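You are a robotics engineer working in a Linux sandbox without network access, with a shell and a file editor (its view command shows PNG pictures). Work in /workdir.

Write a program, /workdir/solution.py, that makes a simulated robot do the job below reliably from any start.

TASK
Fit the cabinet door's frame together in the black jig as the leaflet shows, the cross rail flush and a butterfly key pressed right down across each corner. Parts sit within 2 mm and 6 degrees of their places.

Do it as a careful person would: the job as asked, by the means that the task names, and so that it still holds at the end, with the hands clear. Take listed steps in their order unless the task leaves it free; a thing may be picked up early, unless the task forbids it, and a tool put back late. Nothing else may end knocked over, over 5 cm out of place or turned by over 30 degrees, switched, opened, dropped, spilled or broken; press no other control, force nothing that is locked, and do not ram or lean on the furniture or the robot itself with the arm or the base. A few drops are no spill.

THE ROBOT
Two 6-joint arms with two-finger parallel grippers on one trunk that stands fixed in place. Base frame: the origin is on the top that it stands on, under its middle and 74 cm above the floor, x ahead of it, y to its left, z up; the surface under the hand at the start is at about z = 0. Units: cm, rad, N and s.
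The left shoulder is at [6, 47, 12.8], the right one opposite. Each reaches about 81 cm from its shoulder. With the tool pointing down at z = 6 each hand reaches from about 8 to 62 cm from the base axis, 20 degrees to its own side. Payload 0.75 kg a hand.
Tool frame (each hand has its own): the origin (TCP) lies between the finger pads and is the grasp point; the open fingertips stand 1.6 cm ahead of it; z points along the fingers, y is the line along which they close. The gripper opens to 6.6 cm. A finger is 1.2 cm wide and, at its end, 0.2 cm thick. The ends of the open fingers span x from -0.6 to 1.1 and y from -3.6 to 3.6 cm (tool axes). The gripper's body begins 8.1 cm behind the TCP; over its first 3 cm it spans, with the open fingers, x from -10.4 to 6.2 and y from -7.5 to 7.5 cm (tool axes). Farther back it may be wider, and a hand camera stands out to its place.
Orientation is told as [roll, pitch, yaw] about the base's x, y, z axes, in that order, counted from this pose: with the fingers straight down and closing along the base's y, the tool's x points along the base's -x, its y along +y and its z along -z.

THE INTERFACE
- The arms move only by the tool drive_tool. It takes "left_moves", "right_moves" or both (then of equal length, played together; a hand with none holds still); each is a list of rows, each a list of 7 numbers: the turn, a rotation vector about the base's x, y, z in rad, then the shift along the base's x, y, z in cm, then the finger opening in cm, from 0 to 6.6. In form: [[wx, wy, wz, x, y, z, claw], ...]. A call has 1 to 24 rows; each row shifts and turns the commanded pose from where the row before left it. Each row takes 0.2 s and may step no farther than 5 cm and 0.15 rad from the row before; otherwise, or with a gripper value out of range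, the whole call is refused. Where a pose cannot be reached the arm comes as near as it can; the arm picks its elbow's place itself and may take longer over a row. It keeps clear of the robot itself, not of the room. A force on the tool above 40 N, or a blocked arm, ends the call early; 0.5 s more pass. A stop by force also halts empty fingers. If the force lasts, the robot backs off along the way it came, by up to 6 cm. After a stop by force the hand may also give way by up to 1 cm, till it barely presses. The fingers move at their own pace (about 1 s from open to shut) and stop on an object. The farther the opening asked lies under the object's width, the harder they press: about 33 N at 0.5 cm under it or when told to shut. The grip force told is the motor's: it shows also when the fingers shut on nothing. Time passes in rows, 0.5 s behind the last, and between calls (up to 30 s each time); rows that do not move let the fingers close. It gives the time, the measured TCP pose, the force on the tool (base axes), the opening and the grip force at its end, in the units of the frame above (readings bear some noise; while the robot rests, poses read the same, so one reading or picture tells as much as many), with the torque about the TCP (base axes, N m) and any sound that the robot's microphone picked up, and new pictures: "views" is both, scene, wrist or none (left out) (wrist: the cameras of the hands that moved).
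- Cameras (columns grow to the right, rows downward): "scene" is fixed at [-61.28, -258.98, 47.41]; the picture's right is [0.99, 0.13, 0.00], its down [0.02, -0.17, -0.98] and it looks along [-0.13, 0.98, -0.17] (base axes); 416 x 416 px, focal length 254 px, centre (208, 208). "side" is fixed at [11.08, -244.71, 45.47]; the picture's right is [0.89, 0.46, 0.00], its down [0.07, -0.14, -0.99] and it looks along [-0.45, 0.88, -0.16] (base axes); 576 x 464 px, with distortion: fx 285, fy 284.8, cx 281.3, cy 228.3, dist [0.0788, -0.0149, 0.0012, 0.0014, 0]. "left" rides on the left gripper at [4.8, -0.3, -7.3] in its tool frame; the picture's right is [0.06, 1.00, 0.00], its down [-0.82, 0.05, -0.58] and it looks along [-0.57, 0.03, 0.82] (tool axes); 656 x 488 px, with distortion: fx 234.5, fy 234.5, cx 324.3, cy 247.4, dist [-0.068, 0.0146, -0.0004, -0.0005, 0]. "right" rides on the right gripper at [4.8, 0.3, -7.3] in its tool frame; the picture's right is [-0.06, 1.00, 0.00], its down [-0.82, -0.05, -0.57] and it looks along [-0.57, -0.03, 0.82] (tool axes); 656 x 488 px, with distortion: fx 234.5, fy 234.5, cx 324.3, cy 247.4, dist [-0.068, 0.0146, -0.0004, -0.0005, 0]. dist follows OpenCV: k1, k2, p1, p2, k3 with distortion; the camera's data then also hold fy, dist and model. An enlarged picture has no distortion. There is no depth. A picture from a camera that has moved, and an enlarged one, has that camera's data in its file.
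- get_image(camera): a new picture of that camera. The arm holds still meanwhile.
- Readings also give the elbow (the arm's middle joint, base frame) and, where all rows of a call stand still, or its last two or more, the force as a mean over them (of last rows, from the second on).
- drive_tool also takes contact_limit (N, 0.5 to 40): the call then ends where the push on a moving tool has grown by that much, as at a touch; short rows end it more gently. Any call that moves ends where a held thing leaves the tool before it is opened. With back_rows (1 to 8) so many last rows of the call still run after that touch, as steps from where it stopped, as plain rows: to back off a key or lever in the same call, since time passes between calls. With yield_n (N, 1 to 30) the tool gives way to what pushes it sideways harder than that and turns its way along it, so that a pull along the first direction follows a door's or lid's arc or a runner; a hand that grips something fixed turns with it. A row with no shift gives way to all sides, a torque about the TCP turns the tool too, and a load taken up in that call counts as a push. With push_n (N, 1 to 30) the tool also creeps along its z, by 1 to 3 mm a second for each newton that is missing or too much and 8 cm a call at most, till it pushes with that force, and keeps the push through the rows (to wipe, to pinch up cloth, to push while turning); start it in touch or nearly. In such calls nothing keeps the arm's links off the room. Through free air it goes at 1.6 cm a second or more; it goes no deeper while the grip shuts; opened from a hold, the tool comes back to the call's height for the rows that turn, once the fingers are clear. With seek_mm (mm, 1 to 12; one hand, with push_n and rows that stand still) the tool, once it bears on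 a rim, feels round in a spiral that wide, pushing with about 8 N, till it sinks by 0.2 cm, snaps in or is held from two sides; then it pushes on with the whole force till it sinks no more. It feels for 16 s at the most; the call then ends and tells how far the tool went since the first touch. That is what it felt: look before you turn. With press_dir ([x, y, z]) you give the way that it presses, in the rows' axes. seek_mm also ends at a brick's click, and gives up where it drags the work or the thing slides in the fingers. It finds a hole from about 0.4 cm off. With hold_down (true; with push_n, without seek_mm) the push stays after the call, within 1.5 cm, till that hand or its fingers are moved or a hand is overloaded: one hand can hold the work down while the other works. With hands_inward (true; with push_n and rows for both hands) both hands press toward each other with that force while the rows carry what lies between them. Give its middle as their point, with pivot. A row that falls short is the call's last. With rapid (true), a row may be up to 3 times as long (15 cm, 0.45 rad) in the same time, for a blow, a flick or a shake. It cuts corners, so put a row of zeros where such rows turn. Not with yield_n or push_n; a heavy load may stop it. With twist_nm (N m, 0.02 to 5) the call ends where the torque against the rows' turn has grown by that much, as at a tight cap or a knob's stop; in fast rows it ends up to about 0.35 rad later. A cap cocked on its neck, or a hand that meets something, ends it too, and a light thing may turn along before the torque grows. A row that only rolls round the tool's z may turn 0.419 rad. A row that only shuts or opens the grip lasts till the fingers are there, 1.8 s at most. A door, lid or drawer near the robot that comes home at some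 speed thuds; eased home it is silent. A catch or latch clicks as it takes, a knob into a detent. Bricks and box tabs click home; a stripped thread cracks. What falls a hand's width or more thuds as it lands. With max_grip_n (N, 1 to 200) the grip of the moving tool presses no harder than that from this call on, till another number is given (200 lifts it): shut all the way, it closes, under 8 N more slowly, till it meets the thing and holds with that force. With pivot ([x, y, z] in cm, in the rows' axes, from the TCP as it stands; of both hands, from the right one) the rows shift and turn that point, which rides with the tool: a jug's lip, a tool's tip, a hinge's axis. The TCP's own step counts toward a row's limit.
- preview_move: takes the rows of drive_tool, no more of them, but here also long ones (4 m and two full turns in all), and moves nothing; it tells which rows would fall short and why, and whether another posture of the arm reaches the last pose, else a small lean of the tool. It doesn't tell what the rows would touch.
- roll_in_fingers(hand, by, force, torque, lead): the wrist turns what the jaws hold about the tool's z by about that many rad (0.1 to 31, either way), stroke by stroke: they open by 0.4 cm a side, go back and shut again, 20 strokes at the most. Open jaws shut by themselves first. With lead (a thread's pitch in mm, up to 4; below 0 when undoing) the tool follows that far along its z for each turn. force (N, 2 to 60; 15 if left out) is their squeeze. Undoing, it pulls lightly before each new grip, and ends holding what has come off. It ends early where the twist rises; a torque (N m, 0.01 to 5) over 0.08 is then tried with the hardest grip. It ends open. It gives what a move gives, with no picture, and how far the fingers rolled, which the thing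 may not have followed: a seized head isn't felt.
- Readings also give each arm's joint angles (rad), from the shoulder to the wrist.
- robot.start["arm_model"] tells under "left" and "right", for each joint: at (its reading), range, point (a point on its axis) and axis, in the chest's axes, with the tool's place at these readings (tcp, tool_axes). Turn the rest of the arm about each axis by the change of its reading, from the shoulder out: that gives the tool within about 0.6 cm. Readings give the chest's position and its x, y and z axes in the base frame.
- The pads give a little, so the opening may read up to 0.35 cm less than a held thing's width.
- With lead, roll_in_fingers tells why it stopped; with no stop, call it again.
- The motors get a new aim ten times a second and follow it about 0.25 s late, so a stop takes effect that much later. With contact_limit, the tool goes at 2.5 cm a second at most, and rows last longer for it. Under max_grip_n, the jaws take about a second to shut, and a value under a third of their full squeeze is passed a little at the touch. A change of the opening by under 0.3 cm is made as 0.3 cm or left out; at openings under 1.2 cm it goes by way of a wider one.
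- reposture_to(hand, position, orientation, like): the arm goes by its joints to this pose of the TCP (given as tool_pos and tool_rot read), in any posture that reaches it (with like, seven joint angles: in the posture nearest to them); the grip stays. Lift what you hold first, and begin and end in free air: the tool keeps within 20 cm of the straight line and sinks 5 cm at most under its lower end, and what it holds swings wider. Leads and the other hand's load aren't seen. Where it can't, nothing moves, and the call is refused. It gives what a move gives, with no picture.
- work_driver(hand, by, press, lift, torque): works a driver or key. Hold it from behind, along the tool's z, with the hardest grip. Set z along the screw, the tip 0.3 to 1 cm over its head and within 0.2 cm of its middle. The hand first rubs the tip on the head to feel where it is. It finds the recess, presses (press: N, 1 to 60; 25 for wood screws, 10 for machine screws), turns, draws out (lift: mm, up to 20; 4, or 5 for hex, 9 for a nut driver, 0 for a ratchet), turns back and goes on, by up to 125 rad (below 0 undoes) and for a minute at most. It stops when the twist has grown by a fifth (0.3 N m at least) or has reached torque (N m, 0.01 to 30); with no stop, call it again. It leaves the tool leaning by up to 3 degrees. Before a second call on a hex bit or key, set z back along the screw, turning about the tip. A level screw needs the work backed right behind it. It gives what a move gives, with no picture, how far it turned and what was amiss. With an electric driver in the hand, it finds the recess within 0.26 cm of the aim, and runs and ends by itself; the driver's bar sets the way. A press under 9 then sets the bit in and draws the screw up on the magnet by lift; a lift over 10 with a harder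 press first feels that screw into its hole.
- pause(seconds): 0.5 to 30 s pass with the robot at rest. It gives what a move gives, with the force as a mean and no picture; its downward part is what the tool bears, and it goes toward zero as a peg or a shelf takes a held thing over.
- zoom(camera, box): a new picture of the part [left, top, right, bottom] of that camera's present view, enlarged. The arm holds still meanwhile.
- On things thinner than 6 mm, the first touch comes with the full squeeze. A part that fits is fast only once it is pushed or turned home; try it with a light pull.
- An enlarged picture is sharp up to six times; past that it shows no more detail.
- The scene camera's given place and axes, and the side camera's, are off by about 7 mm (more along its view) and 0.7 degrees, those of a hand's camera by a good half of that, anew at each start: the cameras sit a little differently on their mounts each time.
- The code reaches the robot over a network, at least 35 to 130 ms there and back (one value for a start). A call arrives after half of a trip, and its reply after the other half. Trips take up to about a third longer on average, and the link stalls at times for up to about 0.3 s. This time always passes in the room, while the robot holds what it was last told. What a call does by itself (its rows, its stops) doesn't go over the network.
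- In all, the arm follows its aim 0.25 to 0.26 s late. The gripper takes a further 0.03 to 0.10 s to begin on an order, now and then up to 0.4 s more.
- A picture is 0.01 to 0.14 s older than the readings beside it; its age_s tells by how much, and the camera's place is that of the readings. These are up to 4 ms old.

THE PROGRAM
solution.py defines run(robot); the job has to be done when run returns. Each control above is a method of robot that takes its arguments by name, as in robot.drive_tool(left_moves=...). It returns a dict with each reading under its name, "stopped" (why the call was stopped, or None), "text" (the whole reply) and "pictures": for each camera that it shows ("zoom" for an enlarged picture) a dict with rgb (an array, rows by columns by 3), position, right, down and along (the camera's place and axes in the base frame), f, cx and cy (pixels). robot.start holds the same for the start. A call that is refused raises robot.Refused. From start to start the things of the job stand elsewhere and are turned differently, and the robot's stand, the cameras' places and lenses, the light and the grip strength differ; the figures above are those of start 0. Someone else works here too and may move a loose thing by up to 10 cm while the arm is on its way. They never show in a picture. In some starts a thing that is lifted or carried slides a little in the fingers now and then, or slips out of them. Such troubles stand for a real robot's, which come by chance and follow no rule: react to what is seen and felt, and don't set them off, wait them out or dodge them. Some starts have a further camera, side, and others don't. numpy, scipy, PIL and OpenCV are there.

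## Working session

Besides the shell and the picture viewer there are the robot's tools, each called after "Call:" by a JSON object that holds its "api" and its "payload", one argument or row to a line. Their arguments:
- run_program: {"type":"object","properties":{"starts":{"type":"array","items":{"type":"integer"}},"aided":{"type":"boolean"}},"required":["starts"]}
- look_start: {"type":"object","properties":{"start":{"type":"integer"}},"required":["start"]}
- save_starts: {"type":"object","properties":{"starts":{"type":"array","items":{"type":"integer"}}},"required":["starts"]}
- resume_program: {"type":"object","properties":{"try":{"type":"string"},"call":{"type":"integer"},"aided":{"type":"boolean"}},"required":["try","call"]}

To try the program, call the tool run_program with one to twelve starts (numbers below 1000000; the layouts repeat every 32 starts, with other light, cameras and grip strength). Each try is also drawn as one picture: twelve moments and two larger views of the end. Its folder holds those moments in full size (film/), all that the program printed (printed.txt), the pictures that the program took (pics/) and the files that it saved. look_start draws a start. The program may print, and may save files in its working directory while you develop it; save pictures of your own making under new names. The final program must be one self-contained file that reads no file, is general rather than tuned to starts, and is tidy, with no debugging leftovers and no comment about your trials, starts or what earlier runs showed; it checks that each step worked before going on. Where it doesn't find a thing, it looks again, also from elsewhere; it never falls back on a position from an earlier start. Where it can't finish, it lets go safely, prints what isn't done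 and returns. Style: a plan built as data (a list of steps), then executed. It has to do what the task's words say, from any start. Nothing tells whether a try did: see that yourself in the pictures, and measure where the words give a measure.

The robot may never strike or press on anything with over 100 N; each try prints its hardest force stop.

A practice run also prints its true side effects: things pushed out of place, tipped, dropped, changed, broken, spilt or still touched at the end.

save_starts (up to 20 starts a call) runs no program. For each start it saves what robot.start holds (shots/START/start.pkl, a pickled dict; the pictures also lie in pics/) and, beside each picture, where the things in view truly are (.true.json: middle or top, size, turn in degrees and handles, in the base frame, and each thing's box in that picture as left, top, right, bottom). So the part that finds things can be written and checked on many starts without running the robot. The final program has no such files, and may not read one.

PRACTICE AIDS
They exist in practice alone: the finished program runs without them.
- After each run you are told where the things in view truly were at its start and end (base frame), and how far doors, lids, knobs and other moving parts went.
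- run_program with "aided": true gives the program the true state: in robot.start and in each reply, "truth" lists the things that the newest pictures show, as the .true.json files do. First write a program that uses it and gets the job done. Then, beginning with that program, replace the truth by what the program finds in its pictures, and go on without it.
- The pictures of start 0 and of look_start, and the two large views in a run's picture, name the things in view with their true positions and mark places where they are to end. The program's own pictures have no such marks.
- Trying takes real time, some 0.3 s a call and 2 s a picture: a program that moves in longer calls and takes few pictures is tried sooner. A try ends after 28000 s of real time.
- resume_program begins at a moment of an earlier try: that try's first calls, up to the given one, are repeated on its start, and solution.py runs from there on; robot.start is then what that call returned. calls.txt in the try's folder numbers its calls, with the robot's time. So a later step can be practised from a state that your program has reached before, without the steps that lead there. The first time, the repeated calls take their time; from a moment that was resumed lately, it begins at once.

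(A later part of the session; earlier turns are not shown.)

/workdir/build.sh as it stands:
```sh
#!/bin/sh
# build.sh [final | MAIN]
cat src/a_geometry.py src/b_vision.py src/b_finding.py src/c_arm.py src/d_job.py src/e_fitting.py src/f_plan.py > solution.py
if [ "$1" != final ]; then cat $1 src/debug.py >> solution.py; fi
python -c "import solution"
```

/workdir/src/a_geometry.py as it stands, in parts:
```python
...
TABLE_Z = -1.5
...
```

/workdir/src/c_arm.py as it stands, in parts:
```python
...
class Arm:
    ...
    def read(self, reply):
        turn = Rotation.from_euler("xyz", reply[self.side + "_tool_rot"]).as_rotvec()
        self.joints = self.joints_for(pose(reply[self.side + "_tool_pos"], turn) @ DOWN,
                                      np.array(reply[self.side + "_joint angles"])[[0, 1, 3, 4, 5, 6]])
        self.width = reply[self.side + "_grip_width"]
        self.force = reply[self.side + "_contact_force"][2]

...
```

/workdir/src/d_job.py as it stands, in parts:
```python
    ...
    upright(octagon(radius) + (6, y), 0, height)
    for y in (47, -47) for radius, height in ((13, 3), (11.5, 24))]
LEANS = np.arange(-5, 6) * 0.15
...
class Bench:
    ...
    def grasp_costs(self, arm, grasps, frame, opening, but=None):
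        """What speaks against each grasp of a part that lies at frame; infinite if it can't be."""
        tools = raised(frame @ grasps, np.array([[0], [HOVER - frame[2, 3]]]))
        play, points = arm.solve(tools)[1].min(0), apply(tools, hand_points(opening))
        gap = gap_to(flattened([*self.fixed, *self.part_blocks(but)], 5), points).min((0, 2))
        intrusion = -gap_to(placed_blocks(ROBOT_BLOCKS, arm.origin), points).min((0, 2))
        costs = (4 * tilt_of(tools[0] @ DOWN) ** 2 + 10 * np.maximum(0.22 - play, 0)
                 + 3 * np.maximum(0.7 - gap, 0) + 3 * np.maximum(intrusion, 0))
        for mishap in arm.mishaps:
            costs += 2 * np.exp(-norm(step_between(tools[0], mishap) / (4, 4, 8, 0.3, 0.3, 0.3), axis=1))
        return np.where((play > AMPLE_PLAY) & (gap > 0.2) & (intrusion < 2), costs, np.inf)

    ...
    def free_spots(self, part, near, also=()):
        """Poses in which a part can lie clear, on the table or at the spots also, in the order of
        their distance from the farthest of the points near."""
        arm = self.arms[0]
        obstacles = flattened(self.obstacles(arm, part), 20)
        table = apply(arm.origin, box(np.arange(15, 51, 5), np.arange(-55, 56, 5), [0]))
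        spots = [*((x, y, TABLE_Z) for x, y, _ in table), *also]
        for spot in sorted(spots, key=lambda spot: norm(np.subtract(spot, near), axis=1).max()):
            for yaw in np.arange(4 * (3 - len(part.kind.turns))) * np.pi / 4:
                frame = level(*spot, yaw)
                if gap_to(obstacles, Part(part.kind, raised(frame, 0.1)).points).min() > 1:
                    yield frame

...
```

View /workdir/tmp/a.png

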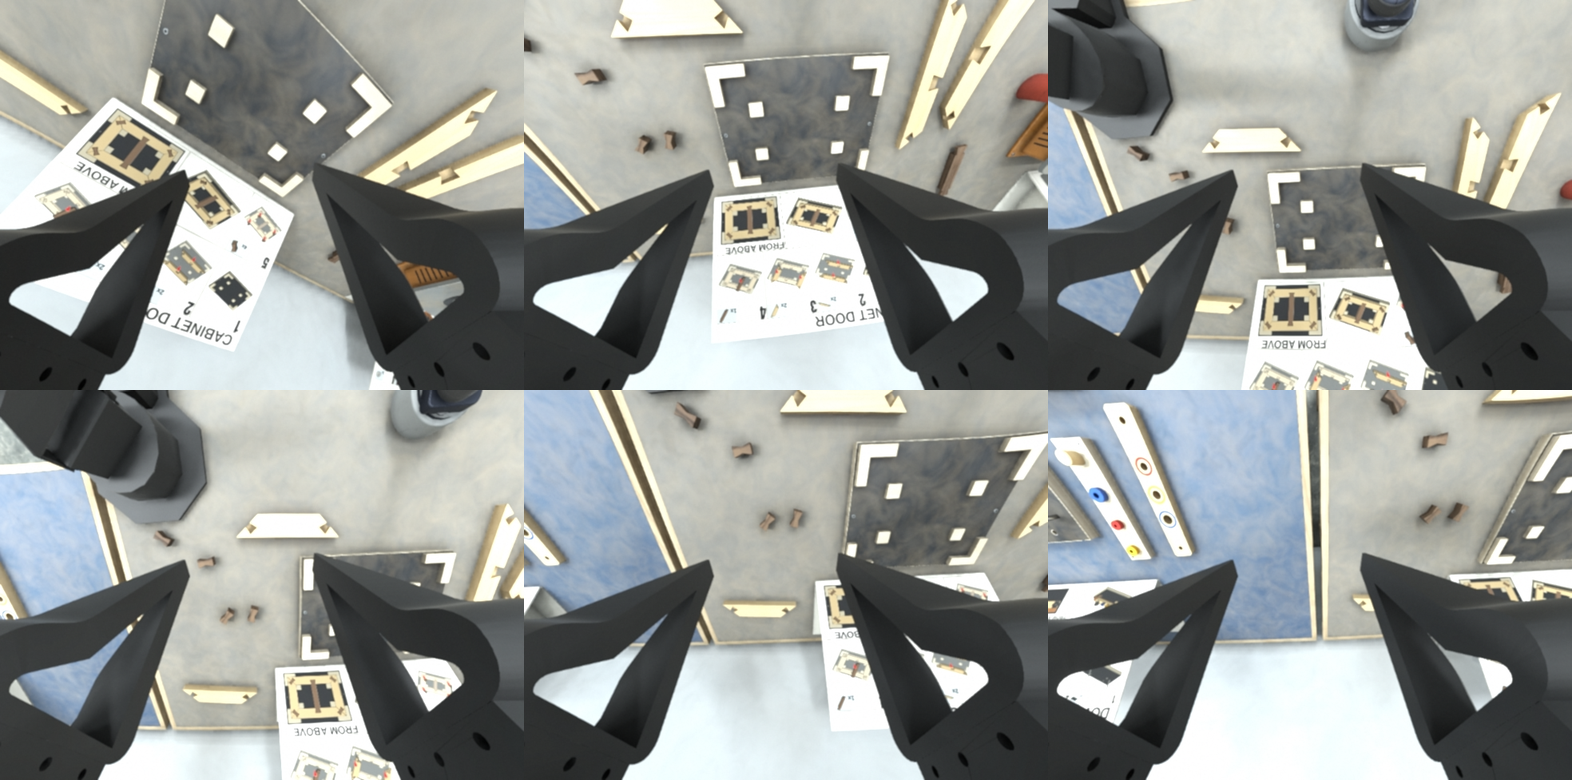

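```bash
cd /workdir && python - <<'E'
p='src/d_job.py'; s=open(p).read()
s=s.replace("((13, 3), (11.5, 24))","((12.3, 3), (11.5, 24))").replace("(intrusion < 2)","(intrusion < 1.5)")
s=s.replace("spots = [*((x, y, TABLE_Z) for x, y, _ in table), *also]","spots = [*((x, y, TABLE_Z) for x, y, _ in table if abs(y) < 42), *also]")
open(p,'w').write(s)
E
./build.sh && python tmp/p1.py 7 5 2 8 14 17 && python tmp/replay.py 040_start4 | tail -5
```

```text
7 [36. -5.] 23s sander 6.9 L2.1// L0.4/ R2.4// R0.0 L1.8// R2.3/// R1.2/ R0.0 R3.6///
5 [36. -5.] 4s sander 9.0 L2.2// L0.4/ R2.3// R0.0 L1.9// R2.3/// R1.2/ R0.0 R0.7//
2 [ 36. -25.] 5s sander 8.8 R0.3 R0.3 R0.0 R0.0 ~L1.0 R0.0 R0.0 R0.0 R0.0 R1.6///
8 [31.  0.] 7s sander 4.4 L0.5/ L0.3 ~R1.0 L0.0 R0.0 L1.3// R2.7/// R2.6/// R2.8/// ~R2.3// R0.0
14 [36. -5.] 35s sander 8.1 L2.2// L0.4/ R2.3// R0.0 L1.9// R2.3/// R1.2/ ^R2.2// R0.4/ none
17 [36. -5.] 23s sander 6.5 L2.2// L0.4/ R2.3// R0.0 L1.9// R2.3/// R1.2/ ~R2.6/// R0.0 none
[71] survey llsscbbbb tall 2 cal [6, 6]
l8/1 l9/1 s10/0 s21/1 c14/3 b6/0 b10/0 b10/1 b10/0 The frame is fitted together.
calls 513 real 28 s, cpu 31 s
```

Call:
{"api": "run_program", "payload": {
  "starts": [7,14,9,10,11,13],
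  "aided": true
}}

```text
start 7: the program ran to its end; ended at 1088 s after 657 calls; force stops 0; side effects: none; picture: runs/043_start7/film.png
truly, at the start (base frame, cm): long maple rail middle [29.2, 19.5, 0.9], turned -1.0 degrees; long maple rail middle [25.2, 28.2, 0.9], turned 170.0 degrees; short maple side middle [18.5, -22.6, 0.9], turned 87.0 degrees; short maple side middle [58.7, -40.2, 0.9], turned -95.0 degrees; walnut cross rail middle [49.9, 34.9, 0.9], turned -171.0 degrees; walnut butterfly key middle [19.3, -46.2, 1.0], turned 51.0 degrees; walnut butterfly key middle [24.4, -38.5, 1.0], turned 96.0 degrees; walnut butterfly key middle [36.2, -35.8, 1.0], turned 139.0 degrees; walnut butterfly key middle [35.9, -30.2, 1.0], turned 161.0 degrees; cabinet door leaflet middle [60.7, -4.8, 13.3], turned -90.0 degrees
truly, at the end (base frame, cm): long maple rail middle [28.5, -5.0, 2.4], turned -90.0 degrees; long maple rail middle [43.5, -5.0, 2.4], turned 90.0 degrees; short maple side middle [36.0, 6.0, 2.4], turned -180.0 degrees; short maple side middle [36.0, -16.0, 2.4], turned 0.0 degrees; walnut cross rail middle [36.0, -5.0, 2.4], turned -180.0 degrees; walnut butterfly key middle [19.3, -46.2, 1.0], turned 51.0 degrees; walnut butterfly key middle [43.3, -15.8, 3.1], turned 45.0 degrees; walnut butterfly key middle [43.3, 5.8, 3.1], turned 135.0 degrees; spindle knob middle [38.0, 61.0, 18.7], turned -90.0 degrees; clamping washer middle [38.0, 61.0, 17.0], turned -90.0 degrees; worn sanding sleeve middle [38.0, 61.0, 12.4], turned -90.0 degrees; blue scrap tray middle [34.0, 83.5, 1.8], turned -90.0 degrees; maple guide bar middle [29.5, -87.0, 0.9], turned 0.0 degrees; new sanding sleeve middle [31.0, 43.5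, 3.8], turned -90.0 degrees
[71] survey llsscbbbb tall 2 cal [6, 6]
[75] Setback in 'fit the far rail': the long rail is no longer where it was
[116] survey llsscbbbb tall 2 cal [6, 6]
l8/0 l10/0 s9/0 ?l ?s s12/1 c10/1 b4/0 b6/0 b8/0   [478] TEXT ["right hand out of reach, approached as far as the arm can: row 24 (row 24: the arm would meet the robot's body; short by 0.4 cm and 0.0 rad)"]
[478] Setback in 'fit the near right key': the right arm was stopped (None)
[520] survey b tall 2 cal [12, 18]
  [521] TEXT ["right hand out of reach, approached as far as the arm can: row 18 (row 18: the arm would meet the robot's body; short by 0.4 cm and 0.0 rad)"]
[521] Setback in 'fit the near right key': the right arm was stopped (None)
[565] survey b tall 2 cal [12, 18]
  [566] TEXT ["right hand out of reach, approached as far as the arm can: row 13 (row 13: the arm would meet the robot's body; short by 0.6 cm and 0.0 rad)"]
[566] Setback in 'fit the near right key': the right arm was stopped (None)
[609] survey b tall 2 cal [12, 18]
  [610] TEXT ["right hand out of reach, approached as far as the arm can: row 19 (row 19: the arm would meet the robot's body; short by 1.7 cm and 0.0 rad)"]
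[610] Setback in 'fit the near right key': the right arm was stopped (None)
[653] survey b tall 2 cal [12, 18]
Not done: fit the near right key; check the whole frame; take the hands clear
calls 657 real 560 s, cpu 123 s

start 14: the program ran to its end; ended at 883 s after 577 calls; force stops 0; side effects: none; picture: runs/043_start14/film.png
truly, at the start (base frame, cm): long maple rail middle [37.2, 18.4, 0.9], turned 0.0 degrees; long maple rail middle [29.3, 24.2, 0.9], turned 179.0 degrees; short maple side middle [28.8, -30.0, 0.9], turned -83.0 degrees; short maple side middle [16.8, -19.8, 0.9], turned -63.0 degrees; walnut cross rail middle [29.1, 34.7, 0.9], turned 156.0 degrees; walnut butterfly key middle [22.0, -38.9, 1.0], turned 35.0 degrees; walnut butterfly key middle [39.0, -31.5, 1.0], turned -53.0 degrees; walnut butterfly key middle [62.1, -33.8, 1.0], turned 62.0 degrees; cabinet door leaflet middle [61.6, -6.5, 13.3], turned -88.0 degrees; new sanding sleeve middle [31.0, 43.5, 3.8], turned -90.0 degrees
truly, at the end (base frame, cm): long maple rail middle [28.5, -5.0, 2.4], turned -90.0 degrees; long maple rail middle [43.5, -5.1, 2.4], turned 90.0 degrees; short maple side middle [35.9, 6.0, 2.4], turned -180.0 degrees; short maple side middle [35.9, -16.0, 2.4], turned 0.0 degrees; walnut cross rail middle [36.0, -5.1, 2.4], turned 0.0 degrees; walnut butterfly key middle [43.2, -15.9, 3.1], turned 45.0 degrees; walnut butterfly key middle [43.3, 5.8, 3.1], turned 135.0 degrees; walnut butterfly key middle [28.7, 5.8, 3.1], turned 45.0 degrees; walnut butterfly key middle [28.7, -15.8, 3.1], turned -46.0 degrees; new sanding sleeve middle [31.0, 43.5, 3.8], turned -90.0 degrees; maple guide bar middle [29.5, -87.0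, 0.9], turned 0.0 degrees
[71] survey llsscbbbb tall 2 cal [6, 6]
l10/0 l9/0 s14/2 s18/4 c11/2 b7/0 b7/0 b9/0 b7/0 b8/0 b10/1 The frame is fitted together.
calls 577 real 403 s, cpu 30 s

start 9: the program ran to its end; ended at 1775 s after 1008 calls; force stops 0; side effects: none; picture: runs/043_start9/film.png
truly, at the start (base frame, cm): long maple rail middle [23.8, 21.7, 0.9], turned -3.0 degrees; long maple rail middle [31.5, 29.5, 0.9], turned 0.0 degrees; short maple side middle [33.9, -43.1, 0.9], turned -16.0 degrees; short maple side middle [8.1, -18.1, 0.9], turned 24.0 degrees; walnut cross rail middle [7.7, 29.7, 0.9], turned 12.0 degrees; walnut butterfly key middle [30.9, -21.4, 1.0], turned -119.0 degrees; walnut butterfly key middle [42.8, -31.2, 1.0], turned -7.0 degrees; walnut butterfly key middle [41.6, -23.7, 1.0], turned 163.0 degrees; cabinet door leaflet middle [56.7, -3.7, 13.3], turned -89.0 degrees
truly, at the end (base frame, cm): long maple rail middle [23.5, 0.0, 2.4], turned -90.0 degrees; long maple rail middle [38.5, 0.1, 2.4], turned 90.0 degrees; short maple side middle [31.0, 11.0, 2.4], turned -180.0 degrees; short maple side middle [32.7, -12.5, 3.2], turned -2.0 degrees; walnut cross rail middle [31.0, 0.1, 2.4], turned 0.0 degrees; walnut butterfly key middle [39.9, -12.1, 4.6], turned -134.0 degrees; spindle knob middle [33.0, 66.0, 18.7], turned -90.0 degrees; clamping washer middle [33.0, 66.0, 17.0], turned -90.0 degrees; worn sanding sleeve middle [33.0, 66.0, 12.4], turned -90.0 degrees; new sanding sleeve middle [26.0, 48.5, 3.8], turned -90.0 degrees; maple guide bar middle [24.5, -82.0, 0.9], turned 0.0 degrees; blue scrap tray middle [29.0, 88.5, 1.8], turned -90.0 degrees; sanding machine leaflet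 middle [57.4, 87.5, 13.3], turned -90.0 degrees
[71] survey llsscbbbb tall 2 cal [6, 6]
l11/0 l12/0 s11/0 s15/0 s13/1 c13/0 b11/6   [360] TEXT ["right hand out of reach, approached as far as the arm can: row 1 (row 1: the arm can't take that pose from this posture; short by 0.0 cm and 0.052 rad)"]
[360] Setback in 'fit the far left key': the right arm was stopped (None)
[417] survey bbb tall 2 cal [16, 10]
b22/12   [463] TEXT ['right hand out of reach, approached as far as the arm can: row 1 (row 1: the arm is stretched; short by 0.0 cm and 0.087 rad)']
[463] Setback in 'fit the far left key': the right arm was stopped (None)
[520] survey bb tall 2 cal [18, 12]
b10/0 b23/2 b4/0 [667] Setback in 'fit the far right key': no butterfly key is to be seen
[723] survey bb tall 2 cal [22, 16]
[723] Setback in 'fit the far right key': no hand can take the butterfly key to its place
[778] survey b tall 2 cal [24, 18]
[797] Setback in 'fit the far right key': the left arm finds no way
b14/0 [873] survey b tall 2 cal [26, 20]
b19/1 ?s ?b ?s ?b ?s ?b [954] Setback in 'fit the far right key': the far right key is not in its place
[1004] survey  tall 2 cal [32, 24]
Not done: fit the far right key; fit the near right key; check the whole frame; take the hands clear
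calls 1008 real 1076 s, cpu 287 s

start 10: the program ran to its end; ended at 902 s after 627 calls; force stops 0; side effects: none; picture: runs/043_start10/film.png
truly, at the start (base frame, cm): long maple rail middle [35.4, 19.6, 0.9], turned -5.0 degrees; long maple rail middle [50.1, 28.2, 0.9], turned 2.0 degrees; short maple side middle [25.4, -25.6, 0.9], turned 128.0 degrees; short maple side middle [50.9, -36.4, 0.9], turned -55.0 degrees; walnut cross rail middle [49.5, 43.2, 0.9], turned 138.0 degrees; walnut butterfly key middle [30.6, -38.6, 1.0], turned -128.0 degrees; walnut butterfly key middle [23.6, -47.7, 1.0], turned -16.0 degrees; walnut butterfly key middle [46.7, -23.4, 1.0], turned -60.0 degrees; cabinet door leaflet middle [61.4, 0.2, 13.3], turned -92.0 degrees
truly, at the end (base frame, cm): long maple rail middle [43.5, -0.1, 2.4], turned 90.0 degrees; long maple rail middle [28.5, 0.0, 2.4], turned -90.0 degrees; short maple side middle [36.0, 11.0, 2.4], turned 180.0 degrees; short maple side middle [35.9, -11.0, 2.4], turned 0.0 degrees; walnut cross rail middle [36.0, 0.0, 2.4], turned -1.0 degrees; walnut butterfly key middle [43.3, 10.8, 3.1], turned 135.0 degrees; walnut butterfly key middle [28.7, -10.8, 3.1], turned 134.0 degrees; walnut butterfly key middle [28.7, 10.8, 3.1], turned -135.0 degrees; spindle knob middle [38.0, 66.0, 18.7], turned -90.0 degrees; clamping washer middle [38.0, 66.0, 17.0], turned -90.0 degrees; worn sanding sleeve middle [38.0, 66.0, 12.4], turned -90.0 degrees; new sanding sleeve middle [31.0, 48.5, 3.8], turned -90.0 degrees; maple guide bar middle [29.5, -82.0, 0.9], turned 0.0 degrees; blue scrap tray middle [34.0, 88.5, 1.8], turned -90.0 degrees
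[72] survey llsscbbbb tall 2 cal [6, 6]
l12/0 l11/0 s8/0 s20/3 s13/0 c14/1 b10/0 b10/1 b13/0 b7/0 b10/1 b10/3 The frame is fitted together.
calls 627 real 414 s, cpu 30 s

start 11: the program ran to its end; ended at 781 s after 530 calls; force stops 0; side effects: none; picture: runs/043_start11/film.png
truly, at the start (base frame, cm): long maple rail middle [30.6, 14.2, 0.9], turned -2.0 degrees; long maple rail middle [35.1, 22.2, 0.9], turned -3.0 degrees; short maple side middle [40.3, -25.9, 0.9], turned 10.0 degrees; short maple side middle [10.0, -27.1, 0.9], turned 137.0 degrees; walnut cross rail middle [43.7, 37.4, 0.9], turned 113.0 degrees; walnut butterfly key middle [34.7, -36.7, 1.0], turned 55.0 degrees; walnut butterfly key middle [39.9, -35.0, 1.0], turned 46.0 degrees; walnut butterfly key middle [27.7, -36.5, 1.0], turned -71.0 degrees; walnut butterfly key middle [60.2, -35.3, 1.0], turned 44.0 degrees; cabinet door leaflet middle [62.0, -3.8, 13.3], turned -90.0 degrees; new sanding sleeve middle [31.0, 43.5, 3.8], turned -90.0 degrees
truly, at the end (base frame, cm): long maple rail middle [43.5, -4.9, 2.4], turned 90.0 degrees; long maple rail middle [28.5, -5.0, 2.4], turned -90.0 degrees; short maple side middle [36.0, -16.0, 2.4], turned 0.0 degrees; short maple side middle [36.0, 6.0, 2.4], turned -180.0 degrees; walnut cross rail middle [36.0, -5.0, 2.4], turned -180.0 degrees; walnut butterfly key middle [43.3, 5.9, 3.1], turned 135.0 degrees; walnut butterfly key middle [43.2, -15.8, 3.1], turned 45.0 degrees; walnut butterfly key middle [28.7, 5.8, 3.1], turned -135.0 degrees; walnut butterfly key middle [28.7, -15.9, 3.1], turned -45.0 degrees; worn sanding sleeve middle [38.0, 61.0, 12.4], turned -90.0 degrees; blue scrap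 tray middle [34.0, 83.5, 1.8], turned -90.0 degrees; maple guide bar middle [29.5, -87.0, 0.9], turned 0.0 degrees; new sanding sleeve middle [31.0, 43.5, 3.8], turned -90.0 degrees
[71] survey llsscbbbb tall 2 cal [6, 6]
l6/0 l7/0 s9/0 [187] Setback in 'fit the right side': the short side is no longer where it was
[232] survey scbbbb tall 2 cal [10, 8]
s13/0 c11/2 b5/0 b12/0 b9/0 b9/1 The frame is fitted together.
calls 530 real 367 s, cpu 33 s

start 13: the program ran to its end; ended at 955 s after 587 calls; force stops 7, the hardest at 55 N; side effects: door key is still touched; picture: runs/043_start13/film.png
truly, at the start (base frame, cm): long maple rail middle [27.7, 22.0, 0.9], turned -176.0 degrees; long maple rail middle [36.0, 32.0, 0.9], turned -12.0 degrees; short maple side middle [31.5, -41.1, 0.9], turned 42.0 degrees; short maple side middle [26.6, -28.0, 0.9], turned 179.0 degrees; walnut cross rail middle [38.2, 43.9, 0.9], turned 19.0 degrees; walnut butterfly key middle [20.5, -35.3, 1.0], turned 98.0 degrees; walnut butterfly key middle [25.2, -20.0, 1.0], turned 98.0 degrees; walnut butterfly key middle [31.2, -22.9, 1.0], turned -2.0 degrees; walnut butterfly key middle [52.1, -28.5, 1.0], turned 132.0 degrees; cabinet door leaflet middle [57.4, 0.0, 13.3], turned -90.0 degrees; new sanding sleeve middle [26.0, 48.5, 3.8], turned -90.0 degrees
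truly, at the end (base frame, cm): long maple rail middle [23.5, 0.0, 2.4], turned -90.0 degrees; long maple rail middle [38.5, 0.1, 2.4], turned 90.0 degrees; short maple side middle [31.1, -11.0, 2.4], turned 0.0 degrees; short maple side middle [31.0, 11.0, 2.4], turned -180.0 degrees; walnut cross rail middle [31.0, 0.0, 2.4], turned 0.0 degrees; walnut butterfly key middle [37.4, 9.5, 4.3], turned -44.0 degrees; walnut butterfly key middle [38.3, 10.9, 3.1], turned 136.0 degrees; walnut butterfly key middle [16.1, -34.9, 1.0], turned 0.0 degrees; walnut butterfly key middle [52.1, -28.5, 1.0], turned 132.0 degrees; worn sanding sleeve middle [33.0, 66.0, 12.4], turned -90.0 degrees; cabinet door leaflet middle [57.4, 0.0, 13.3], turned -90.0 degrees; new sanding sleeve middle [26.0, 48.5, 3.8], turned -90.0 degrees; blue scrap tray middle [29.0, 88.5, 1.8], turned -90.0 degrees; sanding machine leaflet middle [57.3, 87.5, 13.3], turned -90.0 degrees
[72] survey llsscbbbb tall 2 cal [6, 6]
l9/0 l7/0 s8/0 s14/0 s14/1 c11/0 [338] Setback in 'fit the far left key': the right arm finds no way
b11/0 [405] survey bbbb tall 2 cal [14, 10]
b15/4   [442] TEXT ["right hand out of reach, approached as far as the arm can: row 1 (row 1: the arm can't take that pose from this posture; short by 0.0 cm and 0.052 rad)"]
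[442] Setback in 'fit the far left key': the right arm was stopped (None)
[500] survey bbb tall 2 cal [16, 12]
b22/13! b17/12! [576] Setback in 'fit the far left key': the right arm was stopped (stopped in row 2 (right hand): the force on the 
[578] Setback in 'free the hands': the right arm was stopped (stopped in row 4 (right hand): the force on the tool p
[580] Setback in 'free the hands': the right arm was stopped (stopped in row 4 (right hand): the force on the tool p
[582] Setback in 'free the hands': the right arm was stopped (stopped in row 4 (right hand): the force on the tool p
[584] Setback in 'free the hands': the right arm was stopped (stopped in row 4 (right hand): the force on the tool p
Not done: fit the far left key; fit the near left key; fit the far right key; fit the near right key; check the whole frame; take the hands clear
calls 587 real 489 s, cpu 83 s
```

```bash
cd /workdir && grep -v checkpoint runs/043_start13/long.txt | sed -n '/far left key/,$p' | cut -c1-260
```

```text
[320] far left key right cost 2.8 lean 0.45 spot 0.0 
  [324] locate K1.00/70 -0.26 0.07 -0.09 0.00
  [330] locate K0.99/70 0.05 -0.00 0.21 -0.00
  [338] load w 2.89 K0.73/70 K0.80/70 K0.81/70 -0.022 0.018 -0.411 -0.069 0.000 -0.004
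[338] Setback in 'fit the far left key': the right arm finds no way
  [343] load w 2.89 K0.96/70 K0.84/70 K0.84/70 -0.009 0.081 0.038 0.055 -0.001 -0.007
  [356] settle True n 11 wig 0 -0.3,0.6,10.5(-0) -0.2,-0.5,9.2(-0) -0.4,-0.6,7.9(0) -0.5,-1.3,5.6(-1) 0.2,1.0,3.0(-1) -0.3,0.1,0.7(1) -0.1,0.7,-1.9(0) -0.1,0.3,-2.9(7) 5 2 -5 F -1 2 10
  [405] search butterfly key -15 -35 -2 cpu 18 -10.5 -35.3 -1.6 t0.01 | -15.0 -34.7 -1.6 t0.08 | -5.8 -19.9 -1.6 t0.06 | 21.0 -28.6 -1.5 t0.00
[405] survey bbbb tall 2 cal [14, 10]
[405] far left key right cost 2.6 lean 0.45 spot 0.0 
  [408] locate K0.93/70 -0.20 -0.13 -0.03 0.02
  [414] locate K0.83/70 0.02 0.01 0.17 -0.00
  [422] load w 2.89 K0.63/70 K0.99/70 K1.00/70 -0.033 0.266 -0.006 0.037 -0.001 -0.006
  [425] load w 2.89 K0.97/70 K0.97/70 K0.96/70 0.000 -0.010 -0.007 -0.014 0.001 0.002
  [425] gauge J0.88/64 R0.86/83 S0.94/78 0.057 0.017 -0.018 0.000 0.000 0.048
  [441] settle True n 15 wig 4 0.2,-1.9,11.6(-1) -0.1,-0.8,11.5(0) -0.3,-0.1,11.4(2) -0.2,-0.1,11.3(8) -0.2,-0.6,11.3*(7) -0.1,-0.8,11.4*(6) 0.0,-0.7,11.3*(11) 0.4,3.2,4.5*(8) 14 -33 -7 F 3 6 10
[442] Setback in 'fit the far left key': the right arm was stopped (None)
  [493] search butterfly key 7 10 1 cpu 14 -15.0 -34.9 -1.5 t0.00 | 21.0 -28.6 -1.5 t0.00 | -10.6 -35.4 -1.5 t0.00
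  [500] search butterfly key 0 0 0 cpu 15 -15.0 -34.9 -1.5 t0.00 | 21.0 -28.6 -1.5 t0.00 | -10.6 -35.4 -1.5 t0.00
[500] survey bbb tall 2 cal [16, 12]
[500] far left key right cost 3.5 lean 0.45 spot 0.0 
  [504] locate K0.84/122 0.04 0.23 -0.16 0.01
  [510] locate K0.89/122 -0.04 -0.01 0.01 0.00
  [518] load w 2.89 K0.85/122 K0.86/122 K0.32/122 -0.008 0.210 -0.014 -0.003 0.004 -0.014
  [522] load w 2.89 K0.84/122 K0.84/122 K0.83/122 0.000 -0.003 -0.024 0.029 0.001 0.006
  [522] gauge J0.95/55 R0.79/228 S0.87/211 -0.012 0.020 0.067 0.000 0.000 0.020
  [546] settle False n 22 wig 13 -0.3,0.9,15.9*(11) 0.1,-0.9,14.0*(10) -0.1,-0.4,13.6*(10) 0.0,0.0,12.8*(11) 0.1,-1.2,12.3*(11) 0.4,-1.2,10.8*(10) 0.1,2.0,10.1*(11) 0.6,0.5,10.0*(11) 17 16 3 F 4 7 17
  [550] load w 2.89 K0.27/122 K0.28/122 K0.23/122 -0.019 0.055 -0.060 -0.005 0.002 0.005
  [550] gauge J0.95/57 R0.72/225 S0.86/205 0.018 -0.009 0.075 0.000 0.000 0.012
  [569] settle False n 17 wig 12 0.6,-0.9,9.4*(6) 1.2,0.6,9.4*(11) 1.2,0.4,9.2*(11) 1.2,-0.9,9.2*(8) 0.9,1.1,9.0*(12) 0.9,-0.8,8.8*(13) -0.2,-0.2,8.8*(13) -0.5,1.3,8.8*(9) 17 13 2 F -2 -8 12
  [573] load w 2.89 K0.26/122 K0.33/122 K0.23/122 -0.005 0.085 0.295 0.126 0.001 0.003
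  [573] gauge J0.94/54 R0.77/227 S0.82/206 0.027 0.001 0.057 0.000 0.000 0.007
  [576] STOPPED stopped in row 2 (right hand): the force on the tool passed its limit at 55 N (the readings are from after the stop); the commanded pose is now the measured one
[576] Setback in 'fit the far left key': the right arm was stopped (stopped in row 2 (right hand): the force on the 
  [578] STOPPED stopped in row 4 (right hand): the force on the tool passed its limit at 54 N (the readings are from after the stop); the commanded pose is now the measured one
[578] Setback in 'free the hands': the right arm was stopped (stopped in row 4 (right hand): the force on the tool p
  [580] STOPPED stopped in row 4 (right hand): the force on the tool passed its limit at 47 N (the readings are from after the stop); the commanded pose is now the measured one
[580] Setback in 'free the hands': the right arm was stopped (stopped in row 4 (right hand): the force on the tool p
  [582] STOPPED stopped in row 4 (right hand): the force on the tool passed its limit at 45 N (the readings are from after the stop); the commanded pose is now the measured one
[582] Setback in 'free the hands': the right arm was stopped (stopped in row 4 (right hand): the force on the tool p
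  [584] STOPPED stopped in row 4 (right hand): the force on the tool passed its limit at 49 N (the readings are from after the stop); the commanded pose is now the measured one
[584] Setback in 'free the hands': the right arm was stopped (stopped in row 4 (right hand): the force on the tool p
  [586] STOPPED stopped in row 4 (right hand): the force on the tool passed its limit at 46 N (the readings are from after the stop); the commanded pose is now the measured one
  [587] STOPPED stopped in row 4 (right hand): the force on the tool passed its limit at 51 N (the readings are from after the stop); the commanded pose is now the measured one
```

```bash
cd /workdir && grep -v checkpoint runs/043_start9/long.txt | sed -n '/far left key/,$p' | cut -c1-260
```

```text
[325] far left key right cost 2.7 lean 0.45 spot 0.0 
  [329] locate K0.83/70 -0.44 -0.12 -0.15 -0.06
  [334] locate K0.84/70 -0.01 0.05 0.10 0.01
  [341] load w 2.88 K0.67/70 K0.66/70 K0.81/70 -0.010 -0.103 -0.172 -0.005 -0.002 -0.001
  [346] load w 2.88 K0.96/70 K0.89/70 K0.86/70 -0.015 -0.146 -0.100 -0.080 -0.002 -0.003
  [346] gauge J0.86/63 R0.97/69 S0.90/79 -0.149 0.052 0.008 0.000 0.000 0.040
  [359] settle True n 11 wig 6 -0.5,0.7,11.1(3) -0.5,0.9,11.2(4) 0.2,-0.3,11.0*(5) 0.4,0.0,11.0*(7) 0.2,0.2,11.0*(7) 0.1,0.4,10.8*(9) -0.0,0.3,10.8*(9) -0.2,-3.2,0.6*(6) -17 20 -10 F 1 3 7
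[360] Setback in 'fit the far left key': the right arm was stopped (None)
  [411] search butterfly key 7 10 1 cpu 16 11.8 -31.1 -1.5 t0.00 | 10.6 -23.5 -1.5 t0.00 | -21.9 -30.7 -1.5 t0.00
  [417] search butterfly key 0 0 0 cpu 17 10.6 -23.7 -1.5 t0.03 | 11.8 -31.1 -1.5 t0.00 | -21.9 -30.7 -1.5 t0.00
[417] survey bbb tall 2 cal [16, 10]
[417] far left key right cost 3.0 lean 0.45 spot 0.0 
  [420] locate K0.97/122 0.14 0.02 -0.12 -0.02
  [426] locate K0.90/122 0.01 -0.00 0.02 0.00
  [434] load w 2.88 K0.60/122 K0.87/122 K0.39/122 0.026 0.335 -0.024 -0.006 0.002 -0.009
  [438] load w 2.88 K0.90/122 K0.91/122 K0.90/122 -0.012 -0.029 0.013 0.035 0.002 0.004
  [438] gauge J0.96/55 R0.78/230 S0.91/217 0.044 -0.063 0.050 0.000 0.000 0.006
  [462] settle True n 22 wig 12 -0.8,0.6,15.6*(10) -0.4,0.7,14.8*(10) -0.4,2.7,13.2*(10) 0.5,-1.5,12.0*(11) 0.5,-0.4,11.2*(10) 0.4,-0.5,10.3*(10) 0.2,0.2,8.3*(10) 0.2,-0.7,7.7*(10) 8 29 -1 F -4 -7 15
[463] Setback in 'fit the far left key': the right arm was stopped (None)
  [513] search butterfly key 7 10 1 cpu 16 11.8 -31.0 -1.5 t0.00 | 10.5 -23.6 -1.5 t0.00
  [520] search butterfly key 0 0 0 cpu 17 11.8 -31.0 -1.5 t0.00 | 10.5 -23.6 -1.5 t0.00
[520] survey bb tall 2 cal [18, 12]
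[520] far left key right cost 1.0 lean 0.00 spot 0.0 RELAY -16 0 -2
  [522] locate K0.97/90 0.20 -0.09 -0.01 -0.03
  [528] locate K0.96/113 0.05 -0.02 -0.05 0.00
  [537] load w 1.12 K0.90/109 K0.92/108 K0.91/108 -0.138 0.018 0.035 0.002 0.001 -0.011
  [541] load w 1.12 K0.75/108 K0.76/108 K0.76/108 -0.006 -0.014 0.000 0.005 0.002 0.012
  [553] settle True n 10 wig 0 -0.0,-0.2,12.4(-1) 0.2,0.3,9.7(1) -0.1,-0.0,8.0(-1) -0.1,-0.6,4.2(-1) 0.6,2.3,3.2(-1) 0.2,-0.3,0.4(-0) -0.0,-0.3,-1.2(2) 0.2,0.1,-1.3(4) 3 -1 -1 F -0 5 11
[555] far left key left cost 0.0 lean 0.00 spot 0.0 
  [561] locate K0.98/122 0.13 0.06 -0.03 0.00
  [567] locate K1.00/122 0.03 -0.04 -0.11 -0.00
  [575] load w 2.88 K0.25/122 K0.73/107 K0.20/85 0.090 -0.428 -0.109 0.024 0.005 -0.001
  [578] load w 2.88 K0.84/107 K0.82/107 K0.83/107 -0.009 0.003 0.016 -0.009 0.005 -0.003
  [578] gauge J0.88/122 R0.58/108 S0.85/108 0.058 -0.052 0.004 0.000 0.000 0.006
  [603] settle True n 23 wig 2 -0.5,5.1,14.3(-1) -0.5,5.0,14.3(3) -0.3,5.3,13.8(2) -0.3,5.3,13.1(5) -1.5,5.7,11.5*(3) -1.5,6.9,8.7(3) -1.2,6.9,7.5(5) -1.5,7.0,6.1*(4) -156 3 -3 F 7 14 8
  [620] confirm far left key True K0.75/173 K0.69/181 0.07 -0.07 -0.08 -0.022 0.013 0.006
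[620] near left key right cost 2.5 lean 0.45 spot 0.0 
  [623] locate K0.97/70 0.14 0.12 -0.16 0.00
  [629] locate K0.91/70 0.03 -0.00 0.02 0.01
  [638] load w 2.88 K0.87/70 K0.91/70 K0.60/70 0.006 -0.129 0.173 -0.089 0.002 -0.017
  [641] load w 2.88 K0.87/70 K0.87/70 K0.91/70 0.006 0.014 -0.185 -0.015 0.000 0.003
  [641] gauge J0.94/89 R0.95/80 S0.92/83 0.068 0.001 0.024 0.000 0.000 0.039
  [647] settle True n 4 wig 0 0.5,-0.6,13.6(-2) -0.8,-1.0,13.5(0) 0.4,-1.0,6.8(-2) -0.4,-1.2,6.4(2) -2 2 1 F 6 12 8
  [667] confirm right side unseen
  [667] confirm near left key True K0.88/169 K0.89/168 0.01 -0.06 -0.14 0.021 -0.011 0.003
[667] Setback in 'fit the far right key': no butterfly key is to be seen
  [717] search butterfly key -7 11 1 cpu 18 15.0 19.5 -1.5 t0.00
  [723] search butterfly key 0 0 0 cpu 17 13.8 18.6 -0.1 t0.89 | 15.0 19.5 -1.5 t0.00
[723] survey bb tall 2 cal [22, 16]
[723] Setback in 'fit the far right key': no hand can take the butterfly key to its place
  [772] search butterfly key -7 11 1 cpu 17 
  [778] search butterfly key 0 0 0 cpu 18 8.5 12.3 1.6 t0.06
[778] survey b tall 2 cal [24, 18]
[778] far right key left cost 2.6 lean 0.45 spot 0.0 
  [783] locate K0.90/70 -0.06 -0.04 0.29 -0.03
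  [789] locate K0.89/70 -0.02 0.02 -0.01 -0.00
  [797] load w 2.88 K1.00/61 K0.68/63 K0.97/62 0.094 0.245 -0.096 0.098 0.002 0.002
[797] Setback in 'fit the far right key': the left arm finds no way
  [803] load w 2.88 K0.97/62 K0.98/62 K0.73/62 0.006 -0.034 0.062 -0.023 -0.001 -0.001
  [819] settle True n 14 wig 0 0.8,-0.8,6.5(-2) 1.0,-1.2,6.4(-2) 0.9,-1.2,6.4(-4) -0.2,0.8,6.9(-3) -0.2,0.4,5.6(-1) 0.2,-1.0,4.2(1) -0.5,-0.0,1.4(-1) -0.7,0.5,0.0(5) 2 7 1 F -0 -2 8
  [866] search butterfly key -11 30 -2 cpu 20 -11.2 30.3 -1.5 t0.05
  [873] search butterfly key 0 0 0 cpu 16 -11.2 30.3 -1.5 t0.05
[873] survey b tall 2 cal [26, 20]
[873] far right key left cost 2.6 lean 0.45 spot 0.0 
  [877] locate K0.97/70 -0.05 -0.04 -0.23 0.02
  [883] locate K0.96/70 -0.01 -0.01 0.07 -0.00
  [891] load w 2.88 K0.80/61 K0.79/61 K0.57/61 0.088 -0.184 0.140 -0.057 0.002 -0.005
  [895] load w 2.88 K0.85/61 K0.85/61 K0.87/60 0.087 0.015 0.350 0.022 0.001 -0.012
  [895] gauge J0.83/83 R0.95/75 S0.87/63 0.060 -0.012 -0.035 0.000 0.000 -0.025
  [916] settle True n 19 wig 1 2.4,-0.4,15.8(3) 2.7,-0.0,15.7(5) 1.2,-1.1,11.7(1) 1.3,-1.0,8.5(3) 1.4,-0.3,7.6(0) 1.4,-0.1,7.4(3) 1.3,-0.0,7.2(5) 1.1,-0.1,6.7*(6) 31 55 0 F -7 8 10
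  [945] confirm right side False S0.25/485 S0.34/579 0.02 0.14 0.92 0.024 -0.044 0.014
  [945] confirm far left key unseen
  [945] confirm far right key False K0.39/168 K0.42/170 -0.08 -0.06 0.05 0.012 0.014 -0.010
  [949] confirm right side False S0.26/413 S0.24/530 -0.02 0.07 0.22 0.031 -0.041 -0.004
  [949] confirm far right key False K0.36/168 K0.35/169 -0.09 0.13 -0.05 -0.009 0.007 -0.006
  [954] confirm near rail unseen
  [954] confirm left side unseen
  [954] confirm right side False S0.27/473 S0.26/580 -0.01 -0.04 0.10 -0.053 0.009 0.009
  [954] confirm near left key unseen
  [954] confirm far right key False K0.31/166 K0.29/166 -0.10 -0.01 -0.00 0.019 -0.014 0.002
[954] Setback in 'fit the far right key': the far right key is not in its place
  [1000] search butterfly key 7 -11 1 cpu 16 
  [1004] search butterfly key 0 0 0 cpu 20 
[1004] survey  tall 2 cal [32, 24]
```

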